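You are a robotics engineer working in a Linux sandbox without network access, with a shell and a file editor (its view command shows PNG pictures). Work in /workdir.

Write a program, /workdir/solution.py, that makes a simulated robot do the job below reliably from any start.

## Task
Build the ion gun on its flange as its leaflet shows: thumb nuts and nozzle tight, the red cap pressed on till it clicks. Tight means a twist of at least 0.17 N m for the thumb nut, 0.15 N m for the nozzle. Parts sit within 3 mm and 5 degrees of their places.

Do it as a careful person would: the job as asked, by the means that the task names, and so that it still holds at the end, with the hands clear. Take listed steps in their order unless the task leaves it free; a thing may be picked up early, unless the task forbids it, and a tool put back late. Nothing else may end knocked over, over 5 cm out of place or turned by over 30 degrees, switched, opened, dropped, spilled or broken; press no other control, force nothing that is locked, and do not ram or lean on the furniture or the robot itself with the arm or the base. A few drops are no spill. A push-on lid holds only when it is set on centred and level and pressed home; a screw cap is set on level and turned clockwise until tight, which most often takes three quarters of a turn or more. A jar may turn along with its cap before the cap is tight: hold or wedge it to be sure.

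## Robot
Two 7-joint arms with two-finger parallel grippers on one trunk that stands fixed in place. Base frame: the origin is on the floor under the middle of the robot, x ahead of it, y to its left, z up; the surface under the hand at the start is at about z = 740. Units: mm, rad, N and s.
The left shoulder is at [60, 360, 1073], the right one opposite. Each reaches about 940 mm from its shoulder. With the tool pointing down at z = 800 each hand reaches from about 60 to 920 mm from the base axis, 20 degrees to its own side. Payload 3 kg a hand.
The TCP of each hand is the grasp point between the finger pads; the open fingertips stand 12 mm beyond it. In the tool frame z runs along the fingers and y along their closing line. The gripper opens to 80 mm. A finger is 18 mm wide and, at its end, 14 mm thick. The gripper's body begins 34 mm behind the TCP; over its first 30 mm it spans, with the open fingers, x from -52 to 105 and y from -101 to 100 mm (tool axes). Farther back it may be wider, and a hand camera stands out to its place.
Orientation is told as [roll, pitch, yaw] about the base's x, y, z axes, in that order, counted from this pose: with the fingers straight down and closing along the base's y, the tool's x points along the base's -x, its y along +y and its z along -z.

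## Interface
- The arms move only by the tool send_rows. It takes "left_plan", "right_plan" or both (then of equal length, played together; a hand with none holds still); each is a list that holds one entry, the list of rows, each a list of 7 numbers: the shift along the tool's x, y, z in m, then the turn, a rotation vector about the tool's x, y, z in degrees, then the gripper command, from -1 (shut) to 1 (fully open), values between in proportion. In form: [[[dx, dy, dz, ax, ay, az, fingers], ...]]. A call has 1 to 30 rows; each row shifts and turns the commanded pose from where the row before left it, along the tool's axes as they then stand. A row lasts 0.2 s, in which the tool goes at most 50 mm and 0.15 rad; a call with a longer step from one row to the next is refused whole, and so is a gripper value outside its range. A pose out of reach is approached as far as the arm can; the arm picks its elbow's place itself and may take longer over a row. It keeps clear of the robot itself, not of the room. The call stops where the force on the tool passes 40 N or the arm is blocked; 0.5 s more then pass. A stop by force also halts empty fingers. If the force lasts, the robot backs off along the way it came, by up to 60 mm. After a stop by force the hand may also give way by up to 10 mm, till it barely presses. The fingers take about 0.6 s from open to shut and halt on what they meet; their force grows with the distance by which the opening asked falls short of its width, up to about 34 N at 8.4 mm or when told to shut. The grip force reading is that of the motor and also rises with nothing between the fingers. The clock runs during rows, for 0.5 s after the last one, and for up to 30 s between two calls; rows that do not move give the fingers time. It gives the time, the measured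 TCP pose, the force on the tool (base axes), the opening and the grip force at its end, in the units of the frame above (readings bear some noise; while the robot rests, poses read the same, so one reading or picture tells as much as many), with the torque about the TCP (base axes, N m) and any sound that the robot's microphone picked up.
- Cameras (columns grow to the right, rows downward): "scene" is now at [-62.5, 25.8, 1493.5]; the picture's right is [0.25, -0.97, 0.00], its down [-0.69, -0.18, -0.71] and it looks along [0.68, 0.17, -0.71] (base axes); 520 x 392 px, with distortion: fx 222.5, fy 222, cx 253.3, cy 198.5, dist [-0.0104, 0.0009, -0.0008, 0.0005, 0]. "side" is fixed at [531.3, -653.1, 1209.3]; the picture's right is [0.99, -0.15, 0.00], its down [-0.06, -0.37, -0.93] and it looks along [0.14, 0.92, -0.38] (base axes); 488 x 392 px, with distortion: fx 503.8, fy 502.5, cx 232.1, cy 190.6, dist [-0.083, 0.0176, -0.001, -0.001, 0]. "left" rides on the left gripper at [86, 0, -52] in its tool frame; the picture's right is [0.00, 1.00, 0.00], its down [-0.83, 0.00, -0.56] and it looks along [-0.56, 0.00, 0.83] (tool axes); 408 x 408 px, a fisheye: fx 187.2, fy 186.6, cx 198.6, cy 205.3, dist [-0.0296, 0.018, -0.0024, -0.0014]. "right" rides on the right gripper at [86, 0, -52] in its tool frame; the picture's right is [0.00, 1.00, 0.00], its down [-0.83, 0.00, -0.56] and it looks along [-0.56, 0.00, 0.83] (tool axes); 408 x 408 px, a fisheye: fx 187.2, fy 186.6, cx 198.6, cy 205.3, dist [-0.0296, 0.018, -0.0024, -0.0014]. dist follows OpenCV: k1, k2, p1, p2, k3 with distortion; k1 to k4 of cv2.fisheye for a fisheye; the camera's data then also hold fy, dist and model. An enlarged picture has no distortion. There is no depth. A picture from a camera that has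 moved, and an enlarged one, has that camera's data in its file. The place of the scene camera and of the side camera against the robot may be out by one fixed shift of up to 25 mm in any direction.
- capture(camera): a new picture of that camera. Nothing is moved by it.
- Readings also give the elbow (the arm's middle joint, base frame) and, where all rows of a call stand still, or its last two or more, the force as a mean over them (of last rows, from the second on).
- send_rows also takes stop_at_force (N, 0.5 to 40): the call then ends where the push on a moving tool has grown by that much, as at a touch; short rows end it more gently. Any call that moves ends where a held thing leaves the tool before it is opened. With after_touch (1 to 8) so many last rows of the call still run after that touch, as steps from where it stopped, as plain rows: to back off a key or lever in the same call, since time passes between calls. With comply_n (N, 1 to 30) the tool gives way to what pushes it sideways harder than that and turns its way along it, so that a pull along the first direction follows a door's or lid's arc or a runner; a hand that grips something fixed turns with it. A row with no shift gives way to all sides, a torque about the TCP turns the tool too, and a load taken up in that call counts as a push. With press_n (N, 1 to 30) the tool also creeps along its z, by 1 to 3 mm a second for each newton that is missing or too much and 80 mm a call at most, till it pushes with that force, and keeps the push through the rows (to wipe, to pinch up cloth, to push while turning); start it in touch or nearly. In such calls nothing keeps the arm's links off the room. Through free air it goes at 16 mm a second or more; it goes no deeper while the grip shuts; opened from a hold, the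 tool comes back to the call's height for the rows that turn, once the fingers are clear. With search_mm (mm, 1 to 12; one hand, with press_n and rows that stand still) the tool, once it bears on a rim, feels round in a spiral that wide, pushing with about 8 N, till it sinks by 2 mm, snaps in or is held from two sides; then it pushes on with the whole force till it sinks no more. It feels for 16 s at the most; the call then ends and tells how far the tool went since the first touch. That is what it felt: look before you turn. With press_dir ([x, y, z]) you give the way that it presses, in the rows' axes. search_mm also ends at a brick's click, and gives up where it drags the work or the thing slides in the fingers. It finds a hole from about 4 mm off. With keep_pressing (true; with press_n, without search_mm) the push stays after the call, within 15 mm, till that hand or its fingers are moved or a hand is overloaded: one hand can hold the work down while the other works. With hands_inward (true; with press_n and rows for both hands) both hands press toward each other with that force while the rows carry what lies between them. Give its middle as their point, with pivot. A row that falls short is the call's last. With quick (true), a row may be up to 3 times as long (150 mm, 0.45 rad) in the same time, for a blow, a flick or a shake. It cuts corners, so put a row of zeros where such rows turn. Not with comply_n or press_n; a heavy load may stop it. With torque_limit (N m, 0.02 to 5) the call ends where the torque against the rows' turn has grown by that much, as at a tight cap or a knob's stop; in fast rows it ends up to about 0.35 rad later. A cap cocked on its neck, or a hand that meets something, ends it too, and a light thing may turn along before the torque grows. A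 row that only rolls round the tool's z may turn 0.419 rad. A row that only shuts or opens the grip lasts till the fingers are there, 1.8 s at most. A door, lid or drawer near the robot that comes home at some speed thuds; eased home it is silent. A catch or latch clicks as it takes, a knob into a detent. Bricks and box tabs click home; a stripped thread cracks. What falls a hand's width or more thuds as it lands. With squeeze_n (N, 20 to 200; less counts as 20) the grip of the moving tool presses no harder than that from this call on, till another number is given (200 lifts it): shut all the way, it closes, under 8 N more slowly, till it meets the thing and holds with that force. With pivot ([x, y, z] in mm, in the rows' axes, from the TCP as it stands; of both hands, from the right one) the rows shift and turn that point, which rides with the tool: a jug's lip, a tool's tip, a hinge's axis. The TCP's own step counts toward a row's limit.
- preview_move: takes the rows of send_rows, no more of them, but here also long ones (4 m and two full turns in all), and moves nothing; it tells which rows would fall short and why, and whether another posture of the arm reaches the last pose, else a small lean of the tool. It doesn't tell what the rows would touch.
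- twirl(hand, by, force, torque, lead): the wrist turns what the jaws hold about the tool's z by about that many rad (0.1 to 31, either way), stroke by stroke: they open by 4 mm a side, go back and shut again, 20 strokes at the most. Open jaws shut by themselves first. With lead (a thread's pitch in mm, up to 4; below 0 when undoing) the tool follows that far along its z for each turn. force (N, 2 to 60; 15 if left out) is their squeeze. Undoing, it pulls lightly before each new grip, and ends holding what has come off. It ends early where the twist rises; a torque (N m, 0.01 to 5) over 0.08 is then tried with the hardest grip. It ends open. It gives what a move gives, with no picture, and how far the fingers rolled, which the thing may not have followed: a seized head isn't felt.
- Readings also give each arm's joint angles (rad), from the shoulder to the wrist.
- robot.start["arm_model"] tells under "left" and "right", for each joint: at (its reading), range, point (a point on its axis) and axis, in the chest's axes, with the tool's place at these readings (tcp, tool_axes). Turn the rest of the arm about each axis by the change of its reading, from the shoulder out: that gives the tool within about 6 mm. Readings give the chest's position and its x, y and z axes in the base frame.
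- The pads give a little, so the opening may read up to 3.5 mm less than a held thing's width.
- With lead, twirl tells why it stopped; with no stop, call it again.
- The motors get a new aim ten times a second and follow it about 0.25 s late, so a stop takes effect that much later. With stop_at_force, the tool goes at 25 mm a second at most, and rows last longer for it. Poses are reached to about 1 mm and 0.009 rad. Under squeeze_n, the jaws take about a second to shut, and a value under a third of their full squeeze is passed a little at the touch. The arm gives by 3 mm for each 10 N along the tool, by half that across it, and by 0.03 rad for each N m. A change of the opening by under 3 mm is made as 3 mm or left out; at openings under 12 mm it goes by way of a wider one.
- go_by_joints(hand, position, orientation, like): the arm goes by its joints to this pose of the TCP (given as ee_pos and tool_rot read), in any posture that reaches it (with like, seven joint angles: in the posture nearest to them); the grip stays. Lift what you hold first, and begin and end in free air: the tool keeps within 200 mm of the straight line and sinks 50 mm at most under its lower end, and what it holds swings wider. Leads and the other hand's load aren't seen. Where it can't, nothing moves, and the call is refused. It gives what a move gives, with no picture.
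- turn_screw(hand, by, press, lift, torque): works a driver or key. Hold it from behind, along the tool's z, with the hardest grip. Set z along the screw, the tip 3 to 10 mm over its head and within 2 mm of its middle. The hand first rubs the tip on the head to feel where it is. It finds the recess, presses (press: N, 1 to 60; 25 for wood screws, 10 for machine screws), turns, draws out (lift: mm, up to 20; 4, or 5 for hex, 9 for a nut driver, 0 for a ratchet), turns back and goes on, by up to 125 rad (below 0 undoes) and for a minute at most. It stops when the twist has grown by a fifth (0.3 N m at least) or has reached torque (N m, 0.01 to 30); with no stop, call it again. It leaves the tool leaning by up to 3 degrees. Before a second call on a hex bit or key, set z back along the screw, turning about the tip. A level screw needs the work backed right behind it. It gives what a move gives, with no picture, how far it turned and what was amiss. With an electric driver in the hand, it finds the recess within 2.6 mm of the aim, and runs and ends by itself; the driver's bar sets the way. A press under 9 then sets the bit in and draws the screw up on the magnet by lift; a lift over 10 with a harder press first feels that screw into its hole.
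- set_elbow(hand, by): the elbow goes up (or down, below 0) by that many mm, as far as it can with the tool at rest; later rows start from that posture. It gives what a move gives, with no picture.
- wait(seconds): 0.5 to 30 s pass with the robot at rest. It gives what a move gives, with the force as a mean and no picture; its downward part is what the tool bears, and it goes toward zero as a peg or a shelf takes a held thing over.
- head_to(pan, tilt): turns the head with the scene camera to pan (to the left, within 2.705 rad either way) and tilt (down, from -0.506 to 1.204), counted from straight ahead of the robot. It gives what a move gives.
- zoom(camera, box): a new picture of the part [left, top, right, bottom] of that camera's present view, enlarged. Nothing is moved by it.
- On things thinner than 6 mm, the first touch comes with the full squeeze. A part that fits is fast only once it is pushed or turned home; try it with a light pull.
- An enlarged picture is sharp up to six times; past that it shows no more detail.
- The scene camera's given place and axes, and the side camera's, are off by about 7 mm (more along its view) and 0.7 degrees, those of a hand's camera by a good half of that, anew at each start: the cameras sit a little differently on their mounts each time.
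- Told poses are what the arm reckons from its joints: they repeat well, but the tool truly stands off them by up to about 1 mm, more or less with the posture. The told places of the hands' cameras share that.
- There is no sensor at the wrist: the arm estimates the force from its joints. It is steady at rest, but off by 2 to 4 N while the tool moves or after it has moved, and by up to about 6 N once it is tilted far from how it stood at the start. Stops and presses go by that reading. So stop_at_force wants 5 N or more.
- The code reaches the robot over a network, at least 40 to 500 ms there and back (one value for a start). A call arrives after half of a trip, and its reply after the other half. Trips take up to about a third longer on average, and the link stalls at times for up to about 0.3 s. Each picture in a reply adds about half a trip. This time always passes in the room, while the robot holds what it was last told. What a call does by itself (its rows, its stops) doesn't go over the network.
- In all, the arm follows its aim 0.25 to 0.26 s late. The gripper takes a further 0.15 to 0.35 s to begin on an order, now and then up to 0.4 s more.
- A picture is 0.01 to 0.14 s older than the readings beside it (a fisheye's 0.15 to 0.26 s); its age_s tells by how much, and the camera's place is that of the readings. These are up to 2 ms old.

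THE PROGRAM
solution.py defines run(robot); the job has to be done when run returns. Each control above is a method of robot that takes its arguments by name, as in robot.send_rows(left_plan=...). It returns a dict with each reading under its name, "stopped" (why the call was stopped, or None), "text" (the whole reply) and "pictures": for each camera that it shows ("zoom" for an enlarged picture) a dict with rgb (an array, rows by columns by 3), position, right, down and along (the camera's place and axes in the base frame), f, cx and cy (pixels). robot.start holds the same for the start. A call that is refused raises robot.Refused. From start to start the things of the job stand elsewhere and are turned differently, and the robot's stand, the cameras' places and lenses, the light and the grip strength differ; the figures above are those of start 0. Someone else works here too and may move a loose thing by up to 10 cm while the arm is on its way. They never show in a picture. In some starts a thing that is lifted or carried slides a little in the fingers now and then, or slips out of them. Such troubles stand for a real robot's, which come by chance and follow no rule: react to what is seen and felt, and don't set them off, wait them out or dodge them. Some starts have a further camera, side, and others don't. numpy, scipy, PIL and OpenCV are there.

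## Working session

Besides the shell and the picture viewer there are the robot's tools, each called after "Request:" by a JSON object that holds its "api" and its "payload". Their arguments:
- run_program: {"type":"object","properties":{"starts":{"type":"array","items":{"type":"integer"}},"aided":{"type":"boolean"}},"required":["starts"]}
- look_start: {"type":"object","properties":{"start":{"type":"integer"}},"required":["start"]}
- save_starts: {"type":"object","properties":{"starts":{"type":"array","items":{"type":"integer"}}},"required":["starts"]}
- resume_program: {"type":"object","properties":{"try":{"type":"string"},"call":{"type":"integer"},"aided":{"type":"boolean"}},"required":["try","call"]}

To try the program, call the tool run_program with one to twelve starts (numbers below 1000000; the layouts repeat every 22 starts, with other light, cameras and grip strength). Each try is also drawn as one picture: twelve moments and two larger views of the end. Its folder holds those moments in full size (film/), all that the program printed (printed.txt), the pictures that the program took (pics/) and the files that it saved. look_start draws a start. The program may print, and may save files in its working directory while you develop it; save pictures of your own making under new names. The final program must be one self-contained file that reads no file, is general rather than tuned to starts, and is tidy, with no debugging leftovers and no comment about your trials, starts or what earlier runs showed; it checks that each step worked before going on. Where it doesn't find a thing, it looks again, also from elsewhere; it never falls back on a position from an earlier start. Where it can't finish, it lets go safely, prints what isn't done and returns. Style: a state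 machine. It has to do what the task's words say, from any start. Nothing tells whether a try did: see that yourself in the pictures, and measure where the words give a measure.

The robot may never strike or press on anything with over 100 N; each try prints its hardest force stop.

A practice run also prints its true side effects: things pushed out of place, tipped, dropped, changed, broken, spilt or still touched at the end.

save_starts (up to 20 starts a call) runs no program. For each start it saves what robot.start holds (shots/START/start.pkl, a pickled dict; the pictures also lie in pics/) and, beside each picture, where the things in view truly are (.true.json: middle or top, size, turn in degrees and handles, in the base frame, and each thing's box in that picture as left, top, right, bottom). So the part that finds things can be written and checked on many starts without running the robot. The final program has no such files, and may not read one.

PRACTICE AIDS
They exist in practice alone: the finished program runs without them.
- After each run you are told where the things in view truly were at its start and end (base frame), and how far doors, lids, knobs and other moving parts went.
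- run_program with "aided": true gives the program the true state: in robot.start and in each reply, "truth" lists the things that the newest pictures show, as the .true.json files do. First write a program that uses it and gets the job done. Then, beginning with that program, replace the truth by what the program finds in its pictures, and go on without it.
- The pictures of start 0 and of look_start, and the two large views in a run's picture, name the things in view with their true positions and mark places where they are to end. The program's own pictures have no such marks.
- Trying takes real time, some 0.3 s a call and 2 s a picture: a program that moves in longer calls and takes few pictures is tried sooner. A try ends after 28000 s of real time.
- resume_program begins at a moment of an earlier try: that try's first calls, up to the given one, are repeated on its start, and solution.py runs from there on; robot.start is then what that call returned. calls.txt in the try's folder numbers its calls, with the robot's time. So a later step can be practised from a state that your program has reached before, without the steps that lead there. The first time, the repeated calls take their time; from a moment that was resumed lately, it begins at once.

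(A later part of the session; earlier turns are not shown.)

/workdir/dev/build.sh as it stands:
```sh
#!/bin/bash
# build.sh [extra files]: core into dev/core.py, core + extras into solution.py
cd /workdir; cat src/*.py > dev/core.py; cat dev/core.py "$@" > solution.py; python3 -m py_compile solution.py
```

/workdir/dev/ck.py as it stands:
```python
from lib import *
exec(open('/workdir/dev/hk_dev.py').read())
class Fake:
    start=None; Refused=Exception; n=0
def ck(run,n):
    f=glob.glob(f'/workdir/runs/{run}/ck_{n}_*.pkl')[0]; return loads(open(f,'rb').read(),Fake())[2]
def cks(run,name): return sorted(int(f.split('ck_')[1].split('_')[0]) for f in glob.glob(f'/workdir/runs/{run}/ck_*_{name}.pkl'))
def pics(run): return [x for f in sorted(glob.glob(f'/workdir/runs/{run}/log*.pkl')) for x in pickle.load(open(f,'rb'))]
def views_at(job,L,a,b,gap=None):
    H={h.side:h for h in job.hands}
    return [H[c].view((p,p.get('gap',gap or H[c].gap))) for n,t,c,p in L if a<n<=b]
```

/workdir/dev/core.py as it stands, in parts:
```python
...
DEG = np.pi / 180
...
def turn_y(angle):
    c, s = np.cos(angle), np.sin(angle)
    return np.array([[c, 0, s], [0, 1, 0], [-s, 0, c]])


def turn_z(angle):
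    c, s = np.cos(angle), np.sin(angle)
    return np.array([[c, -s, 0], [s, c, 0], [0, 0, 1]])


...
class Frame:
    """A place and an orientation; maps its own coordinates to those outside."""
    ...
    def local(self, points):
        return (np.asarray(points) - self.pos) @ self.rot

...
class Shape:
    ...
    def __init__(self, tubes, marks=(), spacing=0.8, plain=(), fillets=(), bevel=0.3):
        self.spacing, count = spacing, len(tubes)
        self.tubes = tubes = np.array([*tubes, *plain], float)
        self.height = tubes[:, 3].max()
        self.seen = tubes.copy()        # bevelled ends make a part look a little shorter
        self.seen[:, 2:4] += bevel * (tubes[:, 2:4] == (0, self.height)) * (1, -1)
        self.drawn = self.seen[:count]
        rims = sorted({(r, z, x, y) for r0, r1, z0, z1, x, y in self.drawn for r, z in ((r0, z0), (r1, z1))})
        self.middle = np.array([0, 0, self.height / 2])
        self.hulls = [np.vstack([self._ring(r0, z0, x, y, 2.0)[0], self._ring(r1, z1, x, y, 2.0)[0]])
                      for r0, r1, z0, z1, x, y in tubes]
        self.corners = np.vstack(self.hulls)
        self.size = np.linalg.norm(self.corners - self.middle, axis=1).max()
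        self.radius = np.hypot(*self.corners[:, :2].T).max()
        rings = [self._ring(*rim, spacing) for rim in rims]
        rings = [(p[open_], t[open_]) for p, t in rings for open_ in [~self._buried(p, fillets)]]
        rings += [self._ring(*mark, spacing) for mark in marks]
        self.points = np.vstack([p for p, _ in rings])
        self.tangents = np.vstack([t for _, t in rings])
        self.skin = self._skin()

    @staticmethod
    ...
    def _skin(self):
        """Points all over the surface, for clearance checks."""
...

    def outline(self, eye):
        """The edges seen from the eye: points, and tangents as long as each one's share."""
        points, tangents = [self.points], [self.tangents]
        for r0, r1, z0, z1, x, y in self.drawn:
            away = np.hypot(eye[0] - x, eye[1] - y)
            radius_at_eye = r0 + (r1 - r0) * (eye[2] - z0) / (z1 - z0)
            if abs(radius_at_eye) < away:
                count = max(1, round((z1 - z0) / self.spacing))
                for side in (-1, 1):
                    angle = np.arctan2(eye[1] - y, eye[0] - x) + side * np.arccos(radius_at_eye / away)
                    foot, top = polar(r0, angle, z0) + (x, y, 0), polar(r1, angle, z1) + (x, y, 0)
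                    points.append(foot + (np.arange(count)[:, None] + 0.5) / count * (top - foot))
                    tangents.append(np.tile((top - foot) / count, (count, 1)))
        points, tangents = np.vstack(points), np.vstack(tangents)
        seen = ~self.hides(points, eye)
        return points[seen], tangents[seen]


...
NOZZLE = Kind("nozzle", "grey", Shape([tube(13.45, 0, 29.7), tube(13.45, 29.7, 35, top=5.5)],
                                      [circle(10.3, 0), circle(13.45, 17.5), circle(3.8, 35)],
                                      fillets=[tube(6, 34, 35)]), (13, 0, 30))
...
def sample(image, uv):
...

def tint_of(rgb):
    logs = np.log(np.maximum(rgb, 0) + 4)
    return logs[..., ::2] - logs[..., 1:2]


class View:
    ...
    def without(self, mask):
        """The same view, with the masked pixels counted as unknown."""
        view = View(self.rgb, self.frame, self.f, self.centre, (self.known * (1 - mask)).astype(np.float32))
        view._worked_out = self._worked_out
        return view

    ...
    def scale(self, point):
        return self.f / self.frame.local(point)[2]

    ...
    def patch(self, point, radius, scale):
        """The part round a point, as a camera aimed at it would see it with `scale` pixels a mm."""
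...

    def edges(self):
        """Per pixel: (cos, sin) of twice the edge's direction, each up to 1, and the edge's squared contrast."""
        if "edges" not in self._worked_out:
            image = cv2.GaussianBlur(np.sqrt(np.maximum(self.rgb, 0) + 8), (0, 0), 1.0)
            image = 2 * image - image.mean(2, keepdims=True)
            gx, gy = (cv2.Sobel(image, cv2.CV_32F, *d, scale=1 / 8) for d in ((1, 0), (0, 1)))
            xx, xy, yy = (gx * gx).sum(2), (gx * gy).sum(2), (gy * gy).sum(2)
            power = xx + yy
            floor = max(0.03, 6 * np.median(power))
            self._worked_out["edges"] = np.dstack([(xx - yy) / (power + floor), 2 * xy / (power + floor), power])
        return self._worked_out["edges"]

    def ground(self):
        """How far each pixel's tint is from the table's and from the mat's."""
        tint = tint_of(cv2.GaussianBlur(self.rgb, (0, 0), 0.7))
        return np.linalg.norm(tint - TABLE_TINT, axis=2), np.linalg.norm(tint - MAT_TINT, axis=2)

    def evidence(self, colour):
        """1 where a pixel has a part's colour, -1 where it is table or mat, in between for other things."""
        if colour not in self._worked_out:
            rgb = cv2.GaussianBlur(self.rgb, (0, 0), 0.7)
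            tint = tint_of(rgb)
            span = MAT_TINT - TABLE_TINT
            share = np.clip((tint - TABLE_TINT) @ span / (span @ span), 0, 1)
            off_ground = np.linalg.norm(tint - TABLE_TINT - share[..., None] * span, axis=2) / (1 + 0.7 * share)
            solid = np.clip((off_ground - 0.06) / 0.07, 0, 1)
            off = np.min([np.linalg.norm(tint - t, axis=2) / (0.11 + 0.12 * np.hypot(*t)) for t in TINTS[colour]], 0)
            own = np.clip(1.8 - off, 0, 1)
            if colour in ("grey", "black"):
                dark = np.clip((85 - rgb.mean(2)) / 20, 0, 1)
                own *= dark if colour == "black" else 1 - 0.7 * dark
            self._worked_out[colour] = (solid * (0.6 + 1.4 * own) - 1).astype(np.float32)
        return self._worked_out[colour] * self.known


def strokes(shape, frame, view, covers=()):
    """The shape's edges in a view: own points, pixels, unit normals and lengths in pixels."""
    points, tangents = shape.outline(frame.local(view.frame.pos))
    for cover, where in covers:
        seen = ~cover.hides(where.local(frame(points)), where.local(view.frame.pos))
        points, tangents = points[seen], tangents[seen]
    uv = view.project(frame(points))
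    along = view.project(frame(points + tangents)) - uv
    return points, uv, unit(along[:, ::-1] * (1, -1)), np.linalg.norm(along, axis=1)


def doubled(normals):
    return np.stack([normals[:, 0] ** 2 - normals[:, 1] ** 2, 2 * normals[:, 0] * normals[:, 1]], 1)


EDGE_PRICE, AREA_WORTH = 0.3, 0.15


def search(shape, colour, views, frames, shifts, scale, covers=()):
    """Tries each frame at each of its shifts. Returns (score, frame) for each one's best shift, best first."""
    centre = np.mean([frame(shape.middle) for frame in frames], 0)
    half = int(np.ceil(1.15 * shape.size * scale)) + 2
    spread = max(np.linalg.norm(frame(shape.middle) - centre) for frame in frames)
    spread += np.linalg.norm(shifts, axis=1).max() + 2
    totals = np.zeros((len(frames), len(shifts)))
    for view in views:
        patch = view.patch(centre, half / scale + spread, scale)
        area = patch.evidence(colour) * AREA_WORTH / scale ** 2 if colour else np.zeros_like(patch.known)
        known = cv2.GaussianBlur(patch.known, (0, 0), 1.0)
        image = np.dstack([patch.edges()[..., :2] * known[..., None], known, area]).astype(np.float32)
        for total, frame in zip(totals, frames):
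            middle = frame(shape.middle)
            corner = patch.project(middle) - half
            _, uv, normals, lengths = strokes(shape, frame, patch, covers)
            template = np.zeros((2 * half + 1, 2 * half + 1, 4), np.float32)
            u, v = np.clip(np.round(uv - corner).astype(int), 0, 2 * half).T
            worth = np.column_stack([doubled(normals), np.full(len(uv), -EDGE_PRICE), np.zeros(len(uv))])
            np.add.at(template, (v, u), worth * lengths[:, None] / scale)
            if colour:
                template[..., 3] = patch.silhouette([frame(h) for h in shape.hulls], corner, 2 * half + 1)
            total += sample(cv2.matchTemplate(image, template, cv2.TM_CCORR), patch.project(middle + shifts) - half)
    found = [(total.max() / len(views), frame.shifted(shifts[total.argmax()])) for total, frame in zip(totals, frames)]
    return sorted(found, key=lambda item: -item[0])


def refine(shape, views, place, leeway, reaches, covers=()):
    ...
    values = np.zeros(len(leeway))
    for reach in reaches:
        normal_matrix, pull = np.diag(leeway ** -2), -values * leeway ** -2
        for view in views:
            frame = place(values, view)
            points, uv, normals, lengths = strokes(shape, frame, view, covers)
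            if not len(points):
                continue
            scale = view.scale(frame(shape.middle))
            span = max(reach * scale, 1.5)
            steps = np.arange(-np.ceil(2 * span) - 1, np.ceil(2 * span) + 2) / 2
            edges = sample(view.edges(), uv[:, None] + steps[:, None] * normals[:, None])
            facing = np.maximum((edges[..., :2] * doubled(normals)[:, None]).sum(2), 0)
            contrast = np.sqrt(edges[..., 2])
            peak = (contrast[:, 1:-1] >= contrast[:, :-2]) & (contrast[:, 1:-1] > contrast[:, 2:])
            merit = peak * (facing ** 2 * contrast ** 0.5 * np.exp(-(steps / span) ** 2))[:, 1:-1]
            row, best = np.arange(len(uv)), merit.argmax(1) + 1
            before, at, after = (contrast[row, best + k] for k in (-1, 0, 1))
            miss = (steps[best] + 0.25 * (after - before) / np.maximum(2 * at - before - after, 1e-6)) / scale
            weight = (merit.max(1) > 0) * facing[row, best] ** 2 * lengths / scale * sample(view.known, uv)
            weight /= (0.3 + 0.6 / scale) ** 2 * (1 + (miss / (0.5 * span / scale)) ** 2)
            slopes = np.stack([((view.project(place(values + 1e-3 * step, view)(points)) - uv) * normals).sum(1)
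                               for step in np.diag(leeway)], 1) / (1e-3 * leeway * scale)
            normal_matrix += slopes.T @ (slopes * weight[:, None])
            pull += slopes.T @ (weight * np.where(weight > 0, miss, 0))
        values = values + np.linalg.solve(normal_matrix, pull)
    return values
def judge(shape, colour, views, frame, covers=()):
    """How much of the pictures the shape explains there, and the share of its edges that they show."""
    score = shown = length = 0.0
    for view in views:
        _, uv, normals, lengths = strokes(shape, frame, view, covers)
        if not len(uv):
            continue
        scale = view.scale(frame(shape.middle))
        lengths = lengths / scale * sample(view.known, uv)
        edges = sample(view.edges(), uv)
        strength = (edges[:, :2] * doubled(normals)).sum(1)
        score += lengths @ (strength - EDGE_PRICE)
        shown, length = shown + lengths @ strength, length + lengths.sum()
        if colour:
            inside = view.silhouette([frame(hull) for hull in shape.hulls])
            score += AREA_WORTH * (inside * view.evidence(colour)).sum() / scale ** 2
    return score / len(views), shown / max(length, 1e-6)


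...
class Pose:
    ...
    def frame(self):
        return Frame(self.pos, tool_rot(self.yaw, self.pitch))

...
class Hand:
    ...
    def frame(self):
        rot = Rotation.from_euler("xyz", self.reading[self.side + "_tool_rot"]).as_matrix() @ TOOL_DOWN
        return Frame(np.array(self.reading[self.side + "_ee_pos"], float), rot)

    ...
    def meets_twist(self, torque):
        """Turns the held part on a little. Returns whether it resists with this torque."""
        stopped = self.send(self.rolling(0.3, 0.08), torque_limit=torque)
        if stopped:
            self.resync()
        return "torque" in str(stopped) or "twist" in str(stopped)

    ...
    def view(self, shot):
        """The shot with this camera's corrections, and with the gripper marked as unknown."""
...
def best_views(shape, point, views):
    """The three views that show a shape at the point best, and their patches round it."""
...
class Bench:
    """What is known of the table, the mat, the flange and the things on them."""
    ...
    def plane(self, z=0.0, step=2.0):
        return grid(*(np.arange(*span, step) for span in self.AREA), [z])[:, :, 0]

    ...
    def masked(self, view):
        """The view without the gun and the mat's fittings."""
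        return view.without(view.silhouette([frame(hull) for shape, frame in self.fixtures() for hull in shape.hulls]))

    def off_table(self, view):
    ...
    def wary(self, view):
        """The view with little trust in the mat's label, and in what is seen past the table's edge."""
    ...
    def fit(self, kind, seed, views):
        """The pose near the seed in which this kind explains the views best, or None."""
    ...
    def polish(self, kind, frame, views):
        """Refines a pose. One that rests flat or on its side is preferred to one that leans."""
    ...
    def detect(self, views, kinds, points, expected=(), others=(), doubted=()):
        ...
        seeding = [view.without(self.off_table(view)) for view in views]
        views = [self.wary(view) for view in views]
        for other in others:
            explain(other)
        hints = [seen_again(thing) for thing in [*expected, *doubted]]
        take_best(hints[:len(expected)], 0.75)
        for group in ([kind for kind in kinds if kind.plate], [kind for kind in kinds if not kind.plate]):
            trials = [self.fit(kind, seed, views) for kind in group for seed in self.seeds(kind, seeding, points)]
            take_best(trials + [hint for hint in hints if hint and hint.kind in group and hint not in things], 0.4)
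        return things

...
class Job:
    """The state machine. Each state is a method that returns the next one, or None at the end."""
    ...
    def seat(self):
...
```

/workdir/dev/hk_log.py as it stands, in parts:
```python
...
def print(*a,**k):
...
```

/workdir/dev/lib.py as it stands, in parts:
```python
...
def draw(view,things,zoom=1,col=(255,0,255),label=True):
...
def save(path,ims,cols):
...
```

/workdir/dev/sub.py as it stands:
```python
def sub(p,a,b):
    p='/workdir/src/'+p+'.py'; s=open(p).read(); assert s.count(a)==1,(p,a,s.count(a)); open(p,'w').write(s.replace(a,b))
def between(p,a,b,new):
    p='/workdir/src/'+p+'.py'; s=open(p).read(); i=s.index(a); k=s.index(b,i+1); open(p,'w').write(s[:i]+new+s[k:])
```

```bash
cd /workdir; cat runs/021_start3/dev.txt | tail -40; cat runs/021_start10/dev.txt; python3 dev/mont.py /tmp/m.png 2 600 runs/021_start3/leaflet.png runs/021_start10/leaflet.png
```

```text
[121 t151 r] set_down cpu 54 wall 280 
    bare True
[129 t162 r] inspect cpu 54 wall 301 
    saw thumb nut [672.9 -22.  761.7] tilt 0 sc 140 m 0.90
[138 t170 r] decide cpu 56 wall 316 
    plan left thumb nut take y15 p0 gap 33.5 put [770. 102. 854.] y10 p0 FIT held [ 0.   0.  24.5]
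[141 t126 l] take cpu 56 wall 325 
    confirm [0.86 0.69 0.  ]
[148 t190 l] aim cpu 56 wall 346 
    flange True [0.11 0.38 0.  ] -0.02
    held [ 0.09 -0.04  0.13] [-0.    0.55 -0.03] w 23.9
[155 t196 l] insert cpu 56 wall 364 
    lower to 65.0: foot 66.3 off [-0.18  0.14] F [ 1.1 -0.6  3.2]
[156 t198 l] tighten cpu 56 wall 373 foot 66.3 F [ 1.1 -0.6  3.2]
    STOP stopped in row 4 (left hand): the torque grew by the amount asked; the commanded pose is now the measured one F [ 2.3 -2.6  0.1] w 23.8
    twist 0.19 True -0.27 g 21.7 23.8 [770.6 101.9 853.3]
    STOP stopped in row 5 (left hand): the torque grew by the amount asked; the commanded pose is now the measured one F [ 1.5 -1.2 -1. ] w 23.8
    twist 0.19 True -0.11 g 22.1 23.8 [770.9 101.8 853.3]
[191 t298 l] verify cpu 57 wall 814 
    rise -0.07432728085412066
Fitted: thumb nut
Not done: red cap
Not done: ring magnet
Not done: cathode
Not done: long spacer
Not done: long spacer
Not done: long spacer
Not done: anode plate
Not done: medium spacer
Not done: medium spacer
Not done: medium spacer
Not done: extractor plate
Not done: short spacer
Not done: short spacer
Not done: short spacer
Not done: front plate
Not done: thumb nut
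Not done: thumb nut
Not done: aperture insert
Not done: nozzle
[0 t0 l] survey cpu 1 wall 0 
    cal left 8 [ 2.03 -1.02 -2.1 ] [-0.13  0.24  0.18] [698.4  -30.88 770.35] -6.01
    cal right 8 [-0.25 -0.44  6.55] [ 0.26 -0.1   0.1 ] [698.52 -30.66 770.01] -6.03
    saw anode plate [609.2 263.9 759.2] tilt 0 sc 611 m 0.87
    saw front plate [771.5  87.3 758.6] tilt 0 sc 565 m 0.90
    saw extractor plate [788.7 206.  758.6] tilt 0 sc 493 m 0.84
    saw thumb nut [ 577.9 -358.2  749.9] tilt 0 sc 161 m 0.91
    saw thumb nut [ 823.9 -351.5  750.1] tilt 0 sc 152 m 0.87
    saw thumb nut [ 631.5 -324.3  762. ] tilt 0 sc 147 m 0.92
    saw ring magnet [700.2  87.8 756.8] tilt 0 sc 145 m 0.90
    saw nozzle [ 498.1 -288.6  753.4] tilt 90 sc 98 m 0.43
    saw cathode [575.8  23.3 757.2] tilt 0 sc 113 m 0.93
    saw long spacer [ 798.9 -196.1  764.3] tilt 0 sc 111 m 0.94
    saw medium spacer [ 638.9 -178.2  760.1] tilt 0 sc 97 m 0.94
    saw long spacer [ 602.4 -143.4  763.6] tilt 0 sc 95 m 0.96
    saw medium spacer [604.3 103.7 759.9] tilt 0 sc 95 m 0.93
    saw long spacer [652.2 128.9 764. ] tilt 0 sc 108 m 0.94
    saw short spacer [ 602.9 -242.7  758.5] tilt 0 sc 80 m 0.93
    saw short spacer [ 736.2 -210.5  758.5] tilt 0 sc 82 m 0.94
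    saw medium spacer [ 839.5 -232.3  748.5] tilt 0 sc 79 m 0.85
    saw aperture insert [546.5 182.9 747.5] tilt 180 sc 76 m 0.81
    saw short spacer [ 718.8 -309.2  758.6] tilt 0 sc 82 m 0.95
    saw red cap [660.5  63.9 759.3] tilt 0 sc 72 m 0.89
[104 t78 r] inspect cpu 51 wall 186 
    saw thumb nut [ 631.4 -323.7  761.5] tilt 0 sc 155 m 0.92
[113 t116 r] decide cpu 53 wall 243 
    plan right thumb nut take y60 p-0 gap 33.5 put [736. -35. 855.] y54 p0 FIT held [-0.  -0.  24.5]
[114 t116 r] take cpu 53 wall 246 
    confirm [-0.13 -0.52  0.  ]
[121 t127 r] aim cpu 54 wall 266 
    flange True [-0.3   0.28  0.  ] 0.06
    held [-0.1  -0.07 -0.42] [ 0.   -0.67 -0.07] w 24.2
[128 t134 r] insert cpu 54 wall 282 
    lower to 65.0: foot 66.0 off [ 0.13 -0.25] F [-0.9 -1.4  2.2]
[129 t136 r] tighten cpu 54 wall 289 foot 66.0 F [-0.9 -1.4  2.2]
    STOP stopped in row 2 (right hand): the torque grew by the amount asked; the commanded pose is now the measured one F [-1.3 -0.4 -0.3] w 23.7
    twist 0.19 True -0.12 g 27.0 23.7 [736.4 -34.7 855.1]
    STOP stopped in row 3 (right hand): the torque grew by the amount asked; the commanded pose is now the measured one F [ 0.2 -1.4  0.6] w 23.7
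    twist 0.19 True -0.03 g 27.2 23.7 [736.4 -34.9 855. ]
[163 t230 r] verify cpu 54 wall 700 
    rise -0.8793325825092353
Fitted: thumb nut
Not done: red cap
Not done: ring magnet
Not done: cathode
Not done: long spacer
Not done: long spacer
Not done: long spacer
Not done: anode plate
Not done: medium spacer
Not done: medium spacer
Not done: medium spacer
Not done: extractor plate
Not done: short spacer
Not done: short spacer
Not done: short spacer
Not done: front plate
Not done: thumb nut
Not done: thumb nut
Not done: aperture insert
Not done: nozzle
```

View /tmp/m.png

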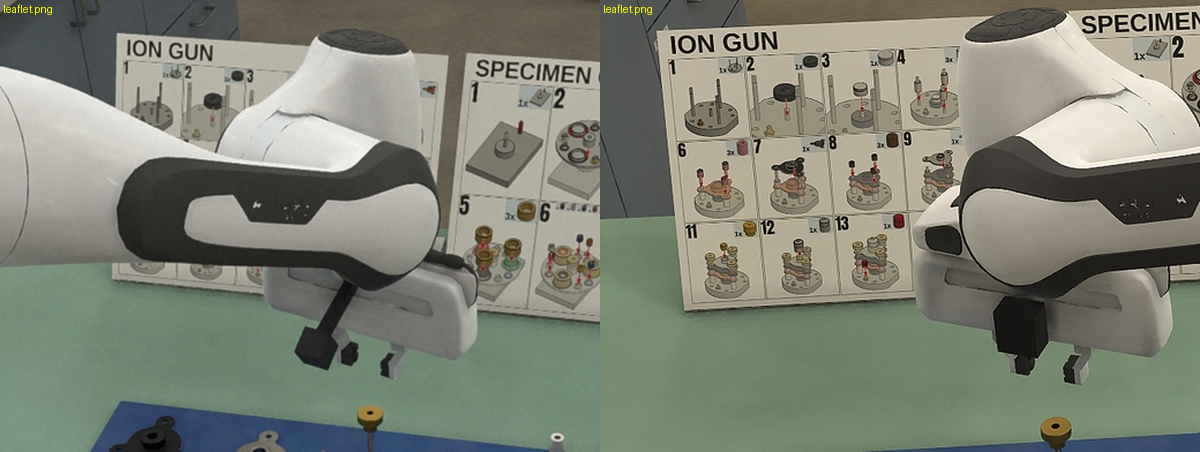

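```bash
cd /workdir/dev; python3 - <<'E'
from ck import *
run='021_start10'; job=ck(run,104); L=pics(run); V=views_at(job,L,0,104)
t=[t for t in job.bench.loose if t.kind is NOZZLE][0]
vs,ps=best_views(t.kind.shape,t.middle,V)
print(job.bench.table)
ps=[v.patch(t.middle,50,3) for v in vs]
save('/tmp/m.png',[draw(p,[t],1) for p in ps]+[draw(p,[],1) for p in ps],3)
E
```

```text
[[ 464. -608.]
 [ 768. -640.]
 [ 998. -640.]
 [ 998.  540.]
 [ 994.  542.]
 [ 614.  582.]
 [ 582.  582.]
 [ 460. -588.]
 [ 460. -606.]]
```

View /tmp/m.png

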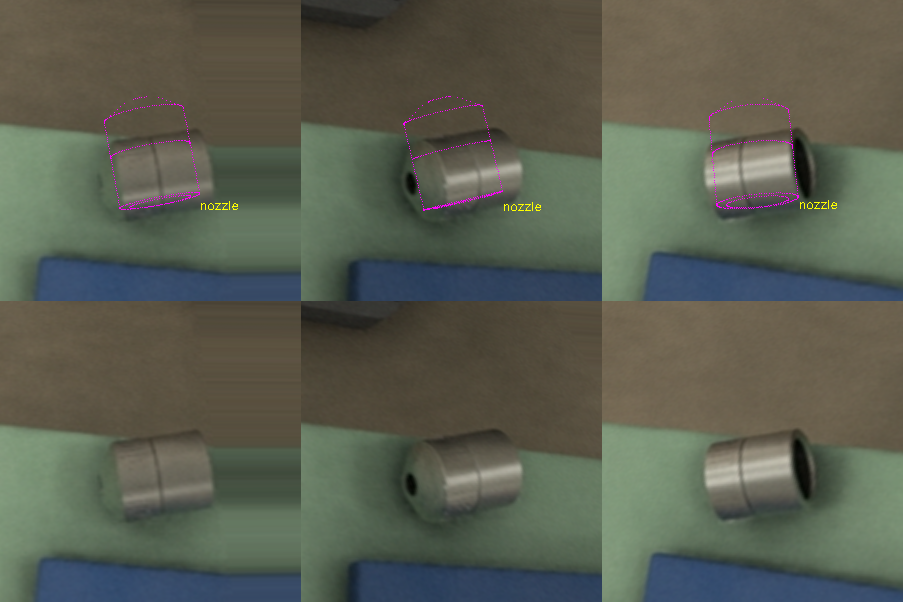

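```bash
cd /workdir/dev; cat > t_x.py <<'E'
from ck import *
run='021_start10'; job=ck(run,104); L=pics(run); V=views_at(job,L,0,104); b=job.bench
t=[t for t in job.bench.loose if t.kind is NOZZLE][0]
W=[b.wary(b.masked(v)) for v in V]
S=[v.without(b.off_table(v)) for v in map(b.masked,V)]
seeds=b.seeds(NOZZLE,S,b.plane()); print(seeds)
seed=min(seeds,key=lambda s:np.linalg.norm(s-t.middle))
vs,ps=best_views(t.kind.shape,seed,W)
op=Bench.polish
def pol(s,k,f,v):
    r=op(s,k,f,v); print(f(k.shape.middle),f.axis,'->',r.middle,r.frame.axis,round(r.score),round(r.match,2)); return r
Bench.polish=pol
b.fit(NOZZLE,seed,W)
print()
for a in (-90,-80,-70):
    rot=turn_z(a*DEG)@turn_y(90*DEG); r=b.polish(NOZZLE,Frame(np.array([505,-286,753.4])-rot@NOZZLE.shape.middle,rot),ps)
save('/tmp/m.png',[draw(p,[r],2) for p in ps]+[cv2.resize(np.dstack([(p.evidence('grey')*127+128).astype(np.uint8)]*3),None,fx=2,fy=2) for p in ps],3)
E
python3 t_x.py
```

```text
[[ 754.     70.    764.01]
 [ 788.     84.    764.01]
 [ 756.    108.    764.01]
 [ 506.   -286.    757.51]
 [ 596.    192.    764.01]
 [ 800.   -196.    764.01]
 [ 576.     24.    764.01]
 [ 652.    128.    764.01]
 [ 604.   -144.    764.01]]
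[ 498.05 -287.32  753.46] [-0.99 -0.16  0.  ] -> [ 498.04 -289.01  753.4 ] [-0.99 -0.17  0.  ] 95 0.42
[ 498.05 -286.    753.46] [-1.  0.  0.] -> [ 498.12 -288.56  753.45] [-0.99 -0.16  0.  ] 98 0.43
[ 498.05 -288.65  753.46] [-0.95 -0.32  0.  ] -> [ 498.08 -289.04  753.39] [-0.99 -0.17  0.  ] 95 0.42
[ 495.41 -283.35  753.46] [-0.99  0.16  0.  ] -> [ 495.78 -284.73  753.41] [-0.98  0.2  -0.  ] 68 0.26
[ 495.41 -288.65  757.05] [-0.91 -0.19 -0.37] -> [ 495.04 -287.41  758.65] [-0.92 -0.14 -0.38] 77 0.26
[ 499.38 -283.35  759.04] [0.93 0.   0.37] -> [ 498.86 -284.04  758.57] [0.94 0.1  0.33] 71 0.24
[ 495.41 -288.65  759.04] [-0.91 -0.19  0.37] -> [ 495.16 -288.33  757.94] [-0.92 -0.08  0.38] 69 0.24
[ 498.05 -288.65  759.04] [0.85 0.38 0.37] -> [ 498.36 -287.86  759.7 ] [0.8  0.39 0.46] 65 0.2

[ 505.  -286.   753.4] [ 0. -1.  0.] -> [ 506.29 -287.39  753.19] [ 0.14 -0.99 -0.  ] 80 0.43
[ 505.  -286.   753.4] [ 0.17 -0.98  0.  ] -> [ 506.32 -287.4   753.19] [ 0.14 -0.99 -0.  ] 80 0.43
[ 505.  -286.   753.4] [ 0.34 -0.94  0.  ] -> [ 506.05 -287.28  753.1 ] [ 0.21 -0.98 -0.  ] 73 0.38
```

View /tmp/m.png

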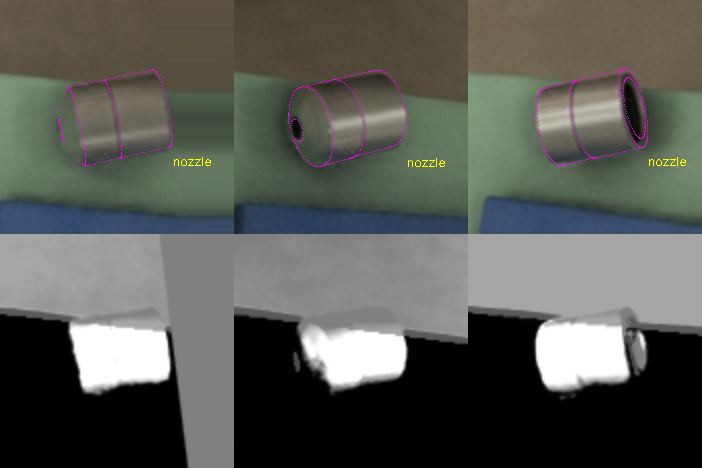

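```bash
cd /workdir/dev; cat >> t_x.py <<'E'
rot=turn_z(-82*DEG)@turn_y(90*DEG); r=b.polish(NOZZLE,Frame(np.array([505,-286,753.4])-rot@NOZZLE.shape.middle,rot),ps)
for p in ps: print(np.median(p.edges()[...,2]),p.scale(seed),judge(NOZZLE.shape,None,[p],r.frame),judge(NOZZLE.shape,'grey',[p],r.frame),judge(NOZZLE.shape,None,[p],t.frame),judge(NOZZLE.shape,'grey',[p],t.frame))
save('/tmp/m.png',[draw(p,[r],3) for p in ps]+[cv2.resize(np.dstack([(np.linalg.norm(p.edges()[...,:2],axis=2)*255).astype(np.uint8)]*3),None,fx=3,fy=3) for p in ps],3)
E
python3 t_x.py | tail -3
```

```text
0.0083694905 1.5000000000000002 (np.float64(9.660904497822887), np.float64(0.3663229928124419)) (np.float64(74.52516766019147), np.float64(0.3663229928124419)) (np.float64(32.655268342250956), np.float64(0.4889485713278233)) (np.float64(115.6514424775566), np.float64(0.4889485713278233))
0.008893153 1.5 (np.float64(14.64887536960869), np.float64(0.3903969809577452)) (np.float64(57.02495938408799), np.float64(0.3903969809577452)) (np.float64(21.928671306242634), np.float64(0.42766995914032324)) (np.float64(73.5117360421794), np.float64(0.42766995914032324))
0.008544102 1.5000000000000002 (np.float64(42.30821116471521), np.float64(0.5166120868018654)) (np.float64(107.85369506597286), np.float64(0.5166120868018654)) (np.float64(12.592404145778783), np.float64(0.3724698858427158)) (np.float64(105.70657245552842), np.float64(0.3724698858427158))
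```

View /tmp/m.png

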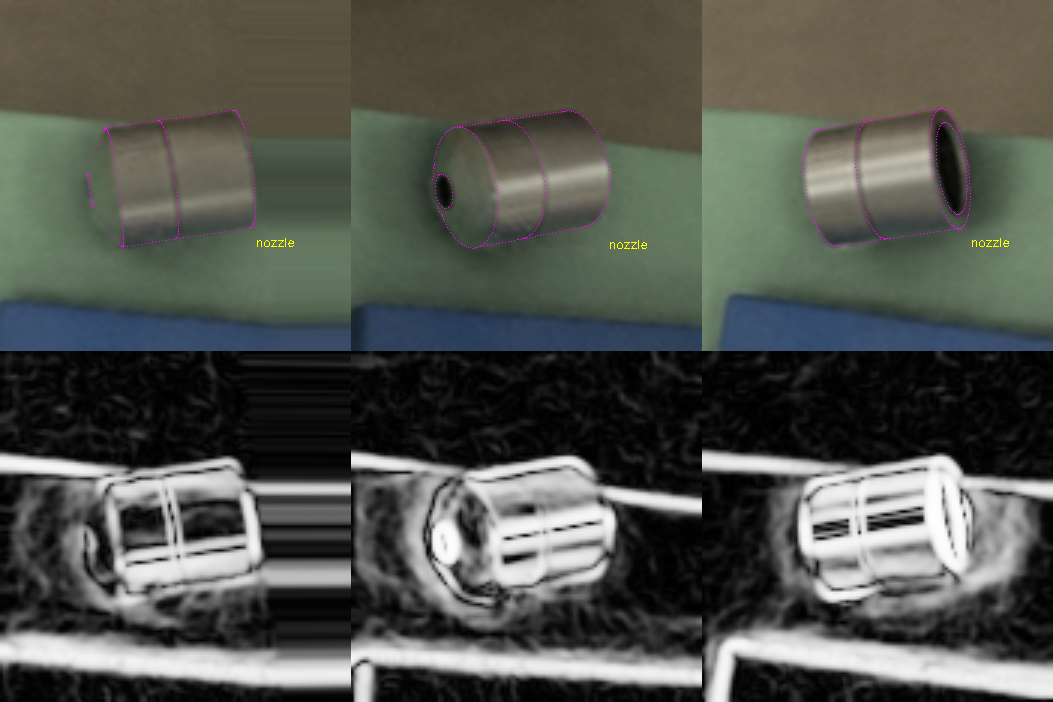

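```bash
cd /workdir/dev; (python3 t_det.py 1 2 6 7 8 10 > /tmp/base_a.txt & python3 t_det.py 12 15 17 18 19 > /tmp/base_b.txt; wait); cp core.py /tmp/core_old.py; python3 - <<'E'
from sub import *
between('c_vision','    def edges(self):','    def ground','''    def edges(self):
        """Per pixel: (cos, sin) of twice the direction of an edge or line, each up to 1, and the squared slope."""
        if "edges" not in self._worked_out:
            image = cv2.GaussianBlur(np.sqrt(np.maximum(self.rgb, 0) + 8), (0, 0), 1.0)
            image = 2 * image - image.mean(2, keepdims=True)
            gx, gy = slopes_of(image)
            slope = (gx * gx + gy * gy).sum(2)
            gx, gy = (np.dstack([first, *(1.4 * second for second in slopes_of(first))]) for first in (gx, gy))
            xx, xy, yy = (gx * gx).sum(2), (gx * gy).sum(2), (gy * gy).sum(2)
            power = xx + yy + max(0.04, 6 * np.median(xx + yy))
            self._worked_out["edges"] = np.dstack([(xx - yy) / power, 2 * xy / power, slope])
        return self._worked_out["edges"]

''')
sub('c_vision','def tint_of(rgb):','''def slopes_of(image):
    return [cv2.Sobel(image, cv2.CV_32F, *along, scale=1 / 8) for along in ((1, 0), (0, 1))]


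def tint_of(rgb):''')
sub('c_vision','return self._worked_out[colour] * self.known','return self._worked_out[colour] * self.known ** 2')
E
./build.sh; python3 t_x.py | tail -16; (python3 t_det.py 1 2 6 7 8 10 > /tmp/new_a.txt & python3 t_det.py 12 15 17 18 19 > /tmp/new_b.txt; wait); for f in base new; do echo == $f; cat /tmp/${f}_?.txt | grep -E "start|WRONG|MISSED|nozzle"; done
```

```text
[ 498.05 -287.32  753.46] [-0.99 -0.16  0.  ] -> [ 498.05 -289.01  753.39] [-0.99 -0.16  0.  ] 78 0.36
[ 498.05 -284.68  753.46] [-1.  0.  0.] -> [ 497.66 -286.8   753.48] [-0.99 -0.13  0.  ] 84 0.38
[ 504.68 -287.32  753.46] [ 0.08 -1.    0.  ] -> [ 506.45 -287.78  753.5 ] [ 0.15 -0.99  0.  ] 82 0.46
[ 504.68 -288.65  753.46] [ 0.25 -0.97  0.  ] -> [ 504.94 -289.06  753.53] [ 0.27 -0.96  0.07] 74 0.39
[ 499.38 -284.68  759.04] [0.93 0.   0.37] -> [ 499.58 -285.87  761.39] [0.94 0.07 0.33] 64 0.28
[ 495.41 -288.65  757.05] [-0.91 -0.19 -0.37] -> [ 495.06 -287.29  758.52] [-0.91 -0.14 -0.38] 65 0.25
[ 500.7  -287.32  759.04] [0.85 0.38 0.37] -> [ 499.74 -286.79  760.97] [0.89 0.33 0.31] 58 0.23
[ 504.68 -284.68  761.27] [ 0.19 -0.32  0.93] -> [ 504.48 -284.47  758.68] [ 0.2  -0.23  0.95] 58 0.23

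[ 505.  -286.   753.4] [ 0. -1.  0.] -> [ 506.31 -287.38  753.21] [ 0.14 -0.99 -0.  ] 82 0.46
[ 505.  -286.   753.4] [ 0.17 -0.98  0.  ] -> [ 506.33 -287.39  753.21] [ 0.14 -0.99 -0.  ] 82 0.46
[ 505.  -286.   753.4] [ 0.34 -0.94  0.  ] -> [ 505.87 -287.3   753.15] [ 0.22 -0.97 -0.  ] 78 0.42
[ 505.  -286.   753.4] [ 0.14 -0.99  0.  ] -> [ 506.33 -287.39  753.21] [ 0.14 -0.99 -0.  ] 82 0.46
0.0083694905 1.5000000000000002 (np.float64(12.062413712506272), np.float64(0.3827906551085304)) (np.float64(74.19004269892736), np.float64(0.3827906551085304)) (np.float64(24.27209116326622), np.float64(0.4404421761405041)) (np.float64(98.94415086898475), np.float64(0.4404421761405041))
0.008893153 1.5 (np.float64(14.513350869436508), np.float64(0.3895623672990177)) (np.float64(55.864167228961215), np.float64(0.3895623672990177)) (np.float64(9.091246738289817), np.float64(0.3529297504350679)) (np.float64(57.869807857214525), np.float64(0.3529297504350679))
0.008544102 1.5000000000000002 (np.float64(51.921252169608685), np.float64(0.5658130417591987)) (np.float64(115.29441941048103), np.float64(0.5658130417591987)) (np.float64(5.337266261435686), np.float64(0.33071622163652376)) (np.float64(87.08725949482198), np.float64(0.33071622163652376))
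== base
start 1 time 28.2 {}
  nozzle          [615. -12. 765.] tilt   90 sc    91 m 0.55 
start 2 time 32.0 {}
  nozzle          [545. -36. 754.] tilt   90 sc    91 m 0.57 
start 6 time 28.8 {'cathode': 2, 'long spacer': 2}
  nozzle          [609. -70. 765.] tilt   90 sc   143 m 0.65 
  cathode         [602.  17. 757.] tilt  180 sc    89 m 0.81 WRONG long spacer [-1.1 -0.6  6.6] tilt 0
start 7 time 26.7 {}
  nozzle          [537. 211. 754.] tilt   90 sc   100 m 0.52 
start 8 time 31.0 {}
  nozzle          [556.  21. 753.] tilt   90 sc   136 m 0.60 
start 10 time 26.6 {'cathode': 2, 'nozzle': 0}
  cathode         [ 604. -143.  756.] tilt    9 sc   101 m 0.88 WRONG long spacer [-2.4 -0.3  8.1] tilt 0
start 12 time 35.3 {}
  nozzle          [623. 286. 766.] tilt   90 sc    82 m 0.60 
start 15 time 30.7 {}
  nozzle          [588. 202. 766.] tilt   90 sc   106 m 0.60 
start 17 time 35.4 {}
  nozzle          [ 548. -129.  753.] tilt   90 sc   141 m 0.60 
start 18 time 35.5 {}
  nozzle          [593. 246. 758.] tilt  144 sc   100 m 0.62 
start 19 time 30.2 {}
  nozzle          [694. 341. 765.] tilt   90 sc   114 m 0.61 
== new
start 1 time 29.5 {}
  nozzle          [615. -12. 765.] tilt   90 sc    93 m 0.57 
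start 2 time 35.2 {}
  nozzle          [545. -36. 754.] tilt   90 sc    94 m 0.59 
start 6 time 32.4 {'cathode': 2, 'long spacer': 2}
  nozzle          [609. -70. 765.] tilt   90 sc   147 m 0.67 
  cathode         [601.  17. 760.] tilt   10 sc    85 m 0.82 WRONG long spacer [ 0.3 -1.5  4.1] tilt 0
start 7 time 28.1 {'medium spacer': 2, 'short spacer': 4}
  nozzle          [537. 211. 754.] tilt   90 sc   102 m 0.53 
  short spacer    [867. -69. 747.] tilt    0 sc    67 m 0.74 WRONG medium spacer [-0.2 -0.7  1. ] tilt 0
start 8 time 34.0 {}
  nozzle          [556.  21. 753.] tilt   90 sc   136 m 0.60 
start 10 time 30.5 {'cathode': 2, 'long spacer': 2}
  cathode         [ 604. -141.  759.] tilt   12 sc   101 m 0.87 WRONG long spacer [-1.5 -1.6  5.4] tilt 0
  nozzle          [ 498. -286.  753.] tilt   90 sc    87 m 0.50 
start 12 time 36.9 {}
  nozzle          [623. 286. 766.] tilt   90 sc    77 m 0.61 
start 15 time 31.9 {}
  nozzle          [588. 202. 766.] tilt   90 sc   106 m 0.59 
start 17 time 36.7 {}
  nozzle          [ 548. -129.  753.] tilt   90 sc   131 m 0.55 
start 18 time 39.6 {}
  nozzle          [593. 245. 759.] tilt  149 sc   120 m 0.67 
start 19 time 31.3 {'cathode': 2, 'long spacer': 2}
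  nozzle          [694. 341. 765.] tilt   90 sc   120 m 0.64 
  cathode         [564.  11. 747.] tilt  175 sc    82 m 0.80 WRONG long spacer [0.6 0.  5.3] tilt 0
```

```bash
cd /workdir/dev; python3 - <<'E'
from sub import *
old=open('/tmp/core_old.py').read()
between('c_vision','    def edges(self):','    def ground',old[old.index('    def edges(self):'):old.index('    def ground')])
between('c_vision','def slopes_of','def tint_of','')
sub('b_shapes','''        self.skin = self._skin()
''','''        self.skin = self._skin()
''')
sub('b_shapes','''    def outline(self, eye):
        """The edges seen from the eye: points, and tangents as long as each one's share."""
        points, tangents = [self.points], [self.tangents]
''','''    def outline(self, eye, grain=False):
        """The edges seen from the eye: points, and tangents as long as each one's share.

        With `grain`, lines up the tubes' sides instead: shades and highlights run that way.
        """
        points, tangents = ([np.zeros((0, 3)) if grain else rims] for rims in (self.points, self.tangents))
''')
sub('b_shapes','for side in (-1, 1):\n                    angle','for side in (-0.5, -0.16, 0.16, 0.5) if grain else (-1, 1):\n                    angle')
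sub('c_vision','def strokes(shape, frame, view, covers=()):','def strokes(shape, frame, view, covers=(), grain=False):')
sub('c_vision','shape.outline(frame.local(view.frame.pos))','shape.outline(frame.local(view.frame.pos), grain)')
sub('c_vision','''EDGE_PRICE, AREA_WORTH = 0.3, 0.15
''','''EDGE_PRICE, AREA_WORTH, GRAIN_WORTH = 0.3, 0.15, 0.3
''')
sub('c_vision','''            _, uv, normals, lengths = strokes(shape, frame, patch, covers)
            template = np.zeros((2 * half + 1, 2 * half + 1, 4), np.float32)
            u, v = np.clip(np.round(uv - corner).astype(int), 0, 2 * half).T
            worth = np.column_stack([doubled(normals), np.full(len(uv), -EDGE_PRICE), np.zeros(len(uv))])
            np.add.at(template, (v, u), worth * lengths[:, None] / scale)
''','''            template = np.zeros((2 * half + 1, 2 * half + 1, 4), np.float32)
            for grain, worth, price in ((False, 1, EDGE_PRICE), (True, GRAIN_WORTH, 0)):
                _, uv, normals, lengths = strokes(shape, frame, patch, covers, grain)
                u, v = np.clip(np.round(uv - corner).astype(int), 0, 2 * half).T
                terms = np.column_stack([worth * doubled(normals), np.full(len(uv), -price), np.zeros(len(uv))])
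                np.add.at(template, (v, u), terms * lengths[:, None] / scale)
''')
sub('c_vision','''        _, uv, normals, lengths = strokes(shape, frame, view, covers)
        if not len(uv):
            continue
        scale = view.scale(frame(shape.middle))
        lengths = lengths / scale * sample(view.known, uv)
        edges = sample(view.edges(), uv)
        strength = (edges[:, :2] * doubled(normals)).sum(1)
        score += lengths @ (strength - EDGE_PRICE)
        shown, length = shown + lengths @ strength, length + lengths.sum()
''','''        scale = view.scale(frame(shape.middle))
        for grain in (False, True):
            _, uv, normals, lengths = strokes(shape, frame, view, covers, grain)
            if not len(uv):
                continue
            lengths = lengths / scale * sample(view.known, uv)
            strength = (sample(view.edges(), uv)[:, :2] * doubled(normals)).sum(1)
            score += lengths @ (GRAIN_WORTH * strength if grain else strength - EDGE_PRICE)
            if not grain:
                shown, length = shown + lengths @ strength, length + lengths.sum()
''')
E
./build.sh; python3 t_x.py | tail -16|cut -c1-150; (python3 t_det.py 1 2 6 7 8 10 > /tmp/new_a.txt & python3 t_det.py 12 15 17 18 19 > /tmp/new_b.txt; wait); for f in new; do echo == $f; cat /tmp/${f}_?.txt | grep -E "start|WRONG|MISSED|nozzle"; done; cat /tmp/base_?.txt | awk '{print $1,$2}' | sort | uniq -c | head -0; for f in base new; do cat /tmp/${f}_?.txt | sed -E 's/ sc .*//; s/time.*//; s/\[.*\]//' | awk '/^start/{s=$2} {print s,$0}' | sort > /tmp/$f.s; done; diff /tmp/base.s /tmp/new.s
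```

```text
[ 506.   -287.32  753.46] [ 0.08 -1.    0.  ] -> [ 506.44 -287.76  753.49] [ 0.15 -0.99 -0.  ] 95 0.45
[ 504.68 -288.65  753.46] [ 0.25 -0.97  0.  ] -> [ 504.82 -289.08  753.58] [ 0.26 -0.96  0.07] 81 0.36
[ 498.05 -287.32  753.46] [-0.99 -0.16  0.  ] -> [ 498.04 -289.01  753.4 ] [-0.99 -0.17  0.  ] 79 0.42
[ 502.03 -282.03  753.46] [-0.08  1.    0.  ] -> [ 500.9  -282.82  753.55] [-0.15  0.99  0.  ] 71 0.25
[ 502.03 -283.35  761.89] [-0.1   0.7   0.71] -> [ 501.29 -283.66  758.75] [-0.08  0.68  0.73] 52 0.19
[ 495.41 -288.65  757.05] [-0.91 -0.19 -0.37] -> [ 495.04 -287.41  758.65] [-0.92 -0.14 -0.38] 62 0.26
[ 502.03 -283.35  759.04] [-0.1   0.92  0.37] -> [ 501.54 -284.21  758.22] [-0.17  0.94  0.3 ] 58 0.19
[ 499.38 -283.35  759.04] [0.93 0.   0.37] -> [ 498.86 -284.04  758.57] [0.94 0.1  0.33] 56 0.24

[ 505.  -286.   753.4] [ 0. -1.  0.] -> [ 506.29 -287.39  753.19] [ 0.14 -0.99 -0.  ] 94 0.43
[ 505.  -286.   753.4] [ 0.17 -0.98  0.  ] -> [ 506.32 -287.4   753.19] [ 0.14 -0.99 -0.  ] 94 0.43
[ 505.  -286.   753.4] [ 0.34 -0.94  0.  ] -> [ 506.05 -287.28  753.1 ] [ 0.21 -0.98 -0.  ] 85 0.38
[ 505.  -286.   753.4] [ 0.14 -0.99  0.  ] -> [ 506.32 -287.4   753.19] [ 0.14 -0.99 -0.  ] 94 0.43
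0.0083694905 1.5000000000000002 (np.float64(22.563547518886153), np.float64(0.3663229928124419)) (np.float64(84.69801466947317), np.float64(0.36632299
0.008893153 1.5 (np.float64(33.30220372024095), np.float64(0.3903969809577452)) (np.float64(74.38222940182385), np.float64(0.3903969809577452)) (np.fl
0.008544102 1.5000000000000002 (np.float64(59.83086741086406), np.float64(0.5166120868018654)) (np.float64(123.14320011541915), np.float64(0.516612086
== new
start 1 time 30.5 {}
  nozzle          [615. -13. 765.] tilt   90 sc   106 m 0.56 
start 2 time 33.9 {}
  nozzle          [545. -36. 754.] tilt   90 sc   100 m 0.57 
start 6 time 30.3 {'cathode': 2, 'long spacer': 2}
  nozzle          [609. -70. 765.] tilt   90 sc   160 m 0.65 
  cathode         [602.  17. 757.] tilt  180 sc    88 m 0.81 WRONG long spacer [-1.1 -0.6  6.6] tilt 0
start 7 time 27.4 {}
  nozzle          [537. 211. 754.] tilt   90 sc   114 m 0.52 
start 8 time 32.3 {}
  nozzle          [556.  21. 753.] tilt   90 sc   147 m 0.60 
start 10 time 27.3 {'cathode': 2, 'nozzle': 0}
  cathode         [ 604. -143.  756.] tilt    9 sc   101 m 0.88 WRONG long spacer [-2.4 -0.3  8.1] tilt 0
start 12 time 38.5 {}
  nozzle          [623. 286. 766.] tilt   90 sc    82 m 0.60 
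start 15 time 33.2 {}
  nozzle          [588. 202. 766.] tilt   90 sc   116 m 0.60 
start 17 time 35.3 {}
  nozzle          [ 548. -129.  753.] tilt   90 sc   147 m 0.60 
start 18 time 38.7 {}
  nozzle          [593. 246. 758.] tilt  144 sc    99 m 0.62 
start 19 time 31.0 {}
  nozzle          [694. 341. 765.] tilt   90 sc   126 m 0.61 
```

```bash
cd /workdir/dev; python3 - <<'E'
from sub import *
sub('e_bench','hint not in things], 0.4)','hint not in things], 0.35)')
E
cat > hk_x.py <<'E'
_og=Job.check_grip
def _cg(job):
    _og(job)
    if job.robot.tag=='tighten':
        job._k=getattr(job,'_k',{}); n=job._k[len(job.bench.built)]=job._k.get(len(job.bench.built),0)+1
        if n in(2,3): print('    FREE TEST'); job.hand.meets_twist(1.1*job.seat.twist)
Job.check_grip=_cg
E
cd /workdir; dev/build.sh dev/hk_dev.py dev/hk_log.py dev/hk_x.py
```

```text
(no output)
```

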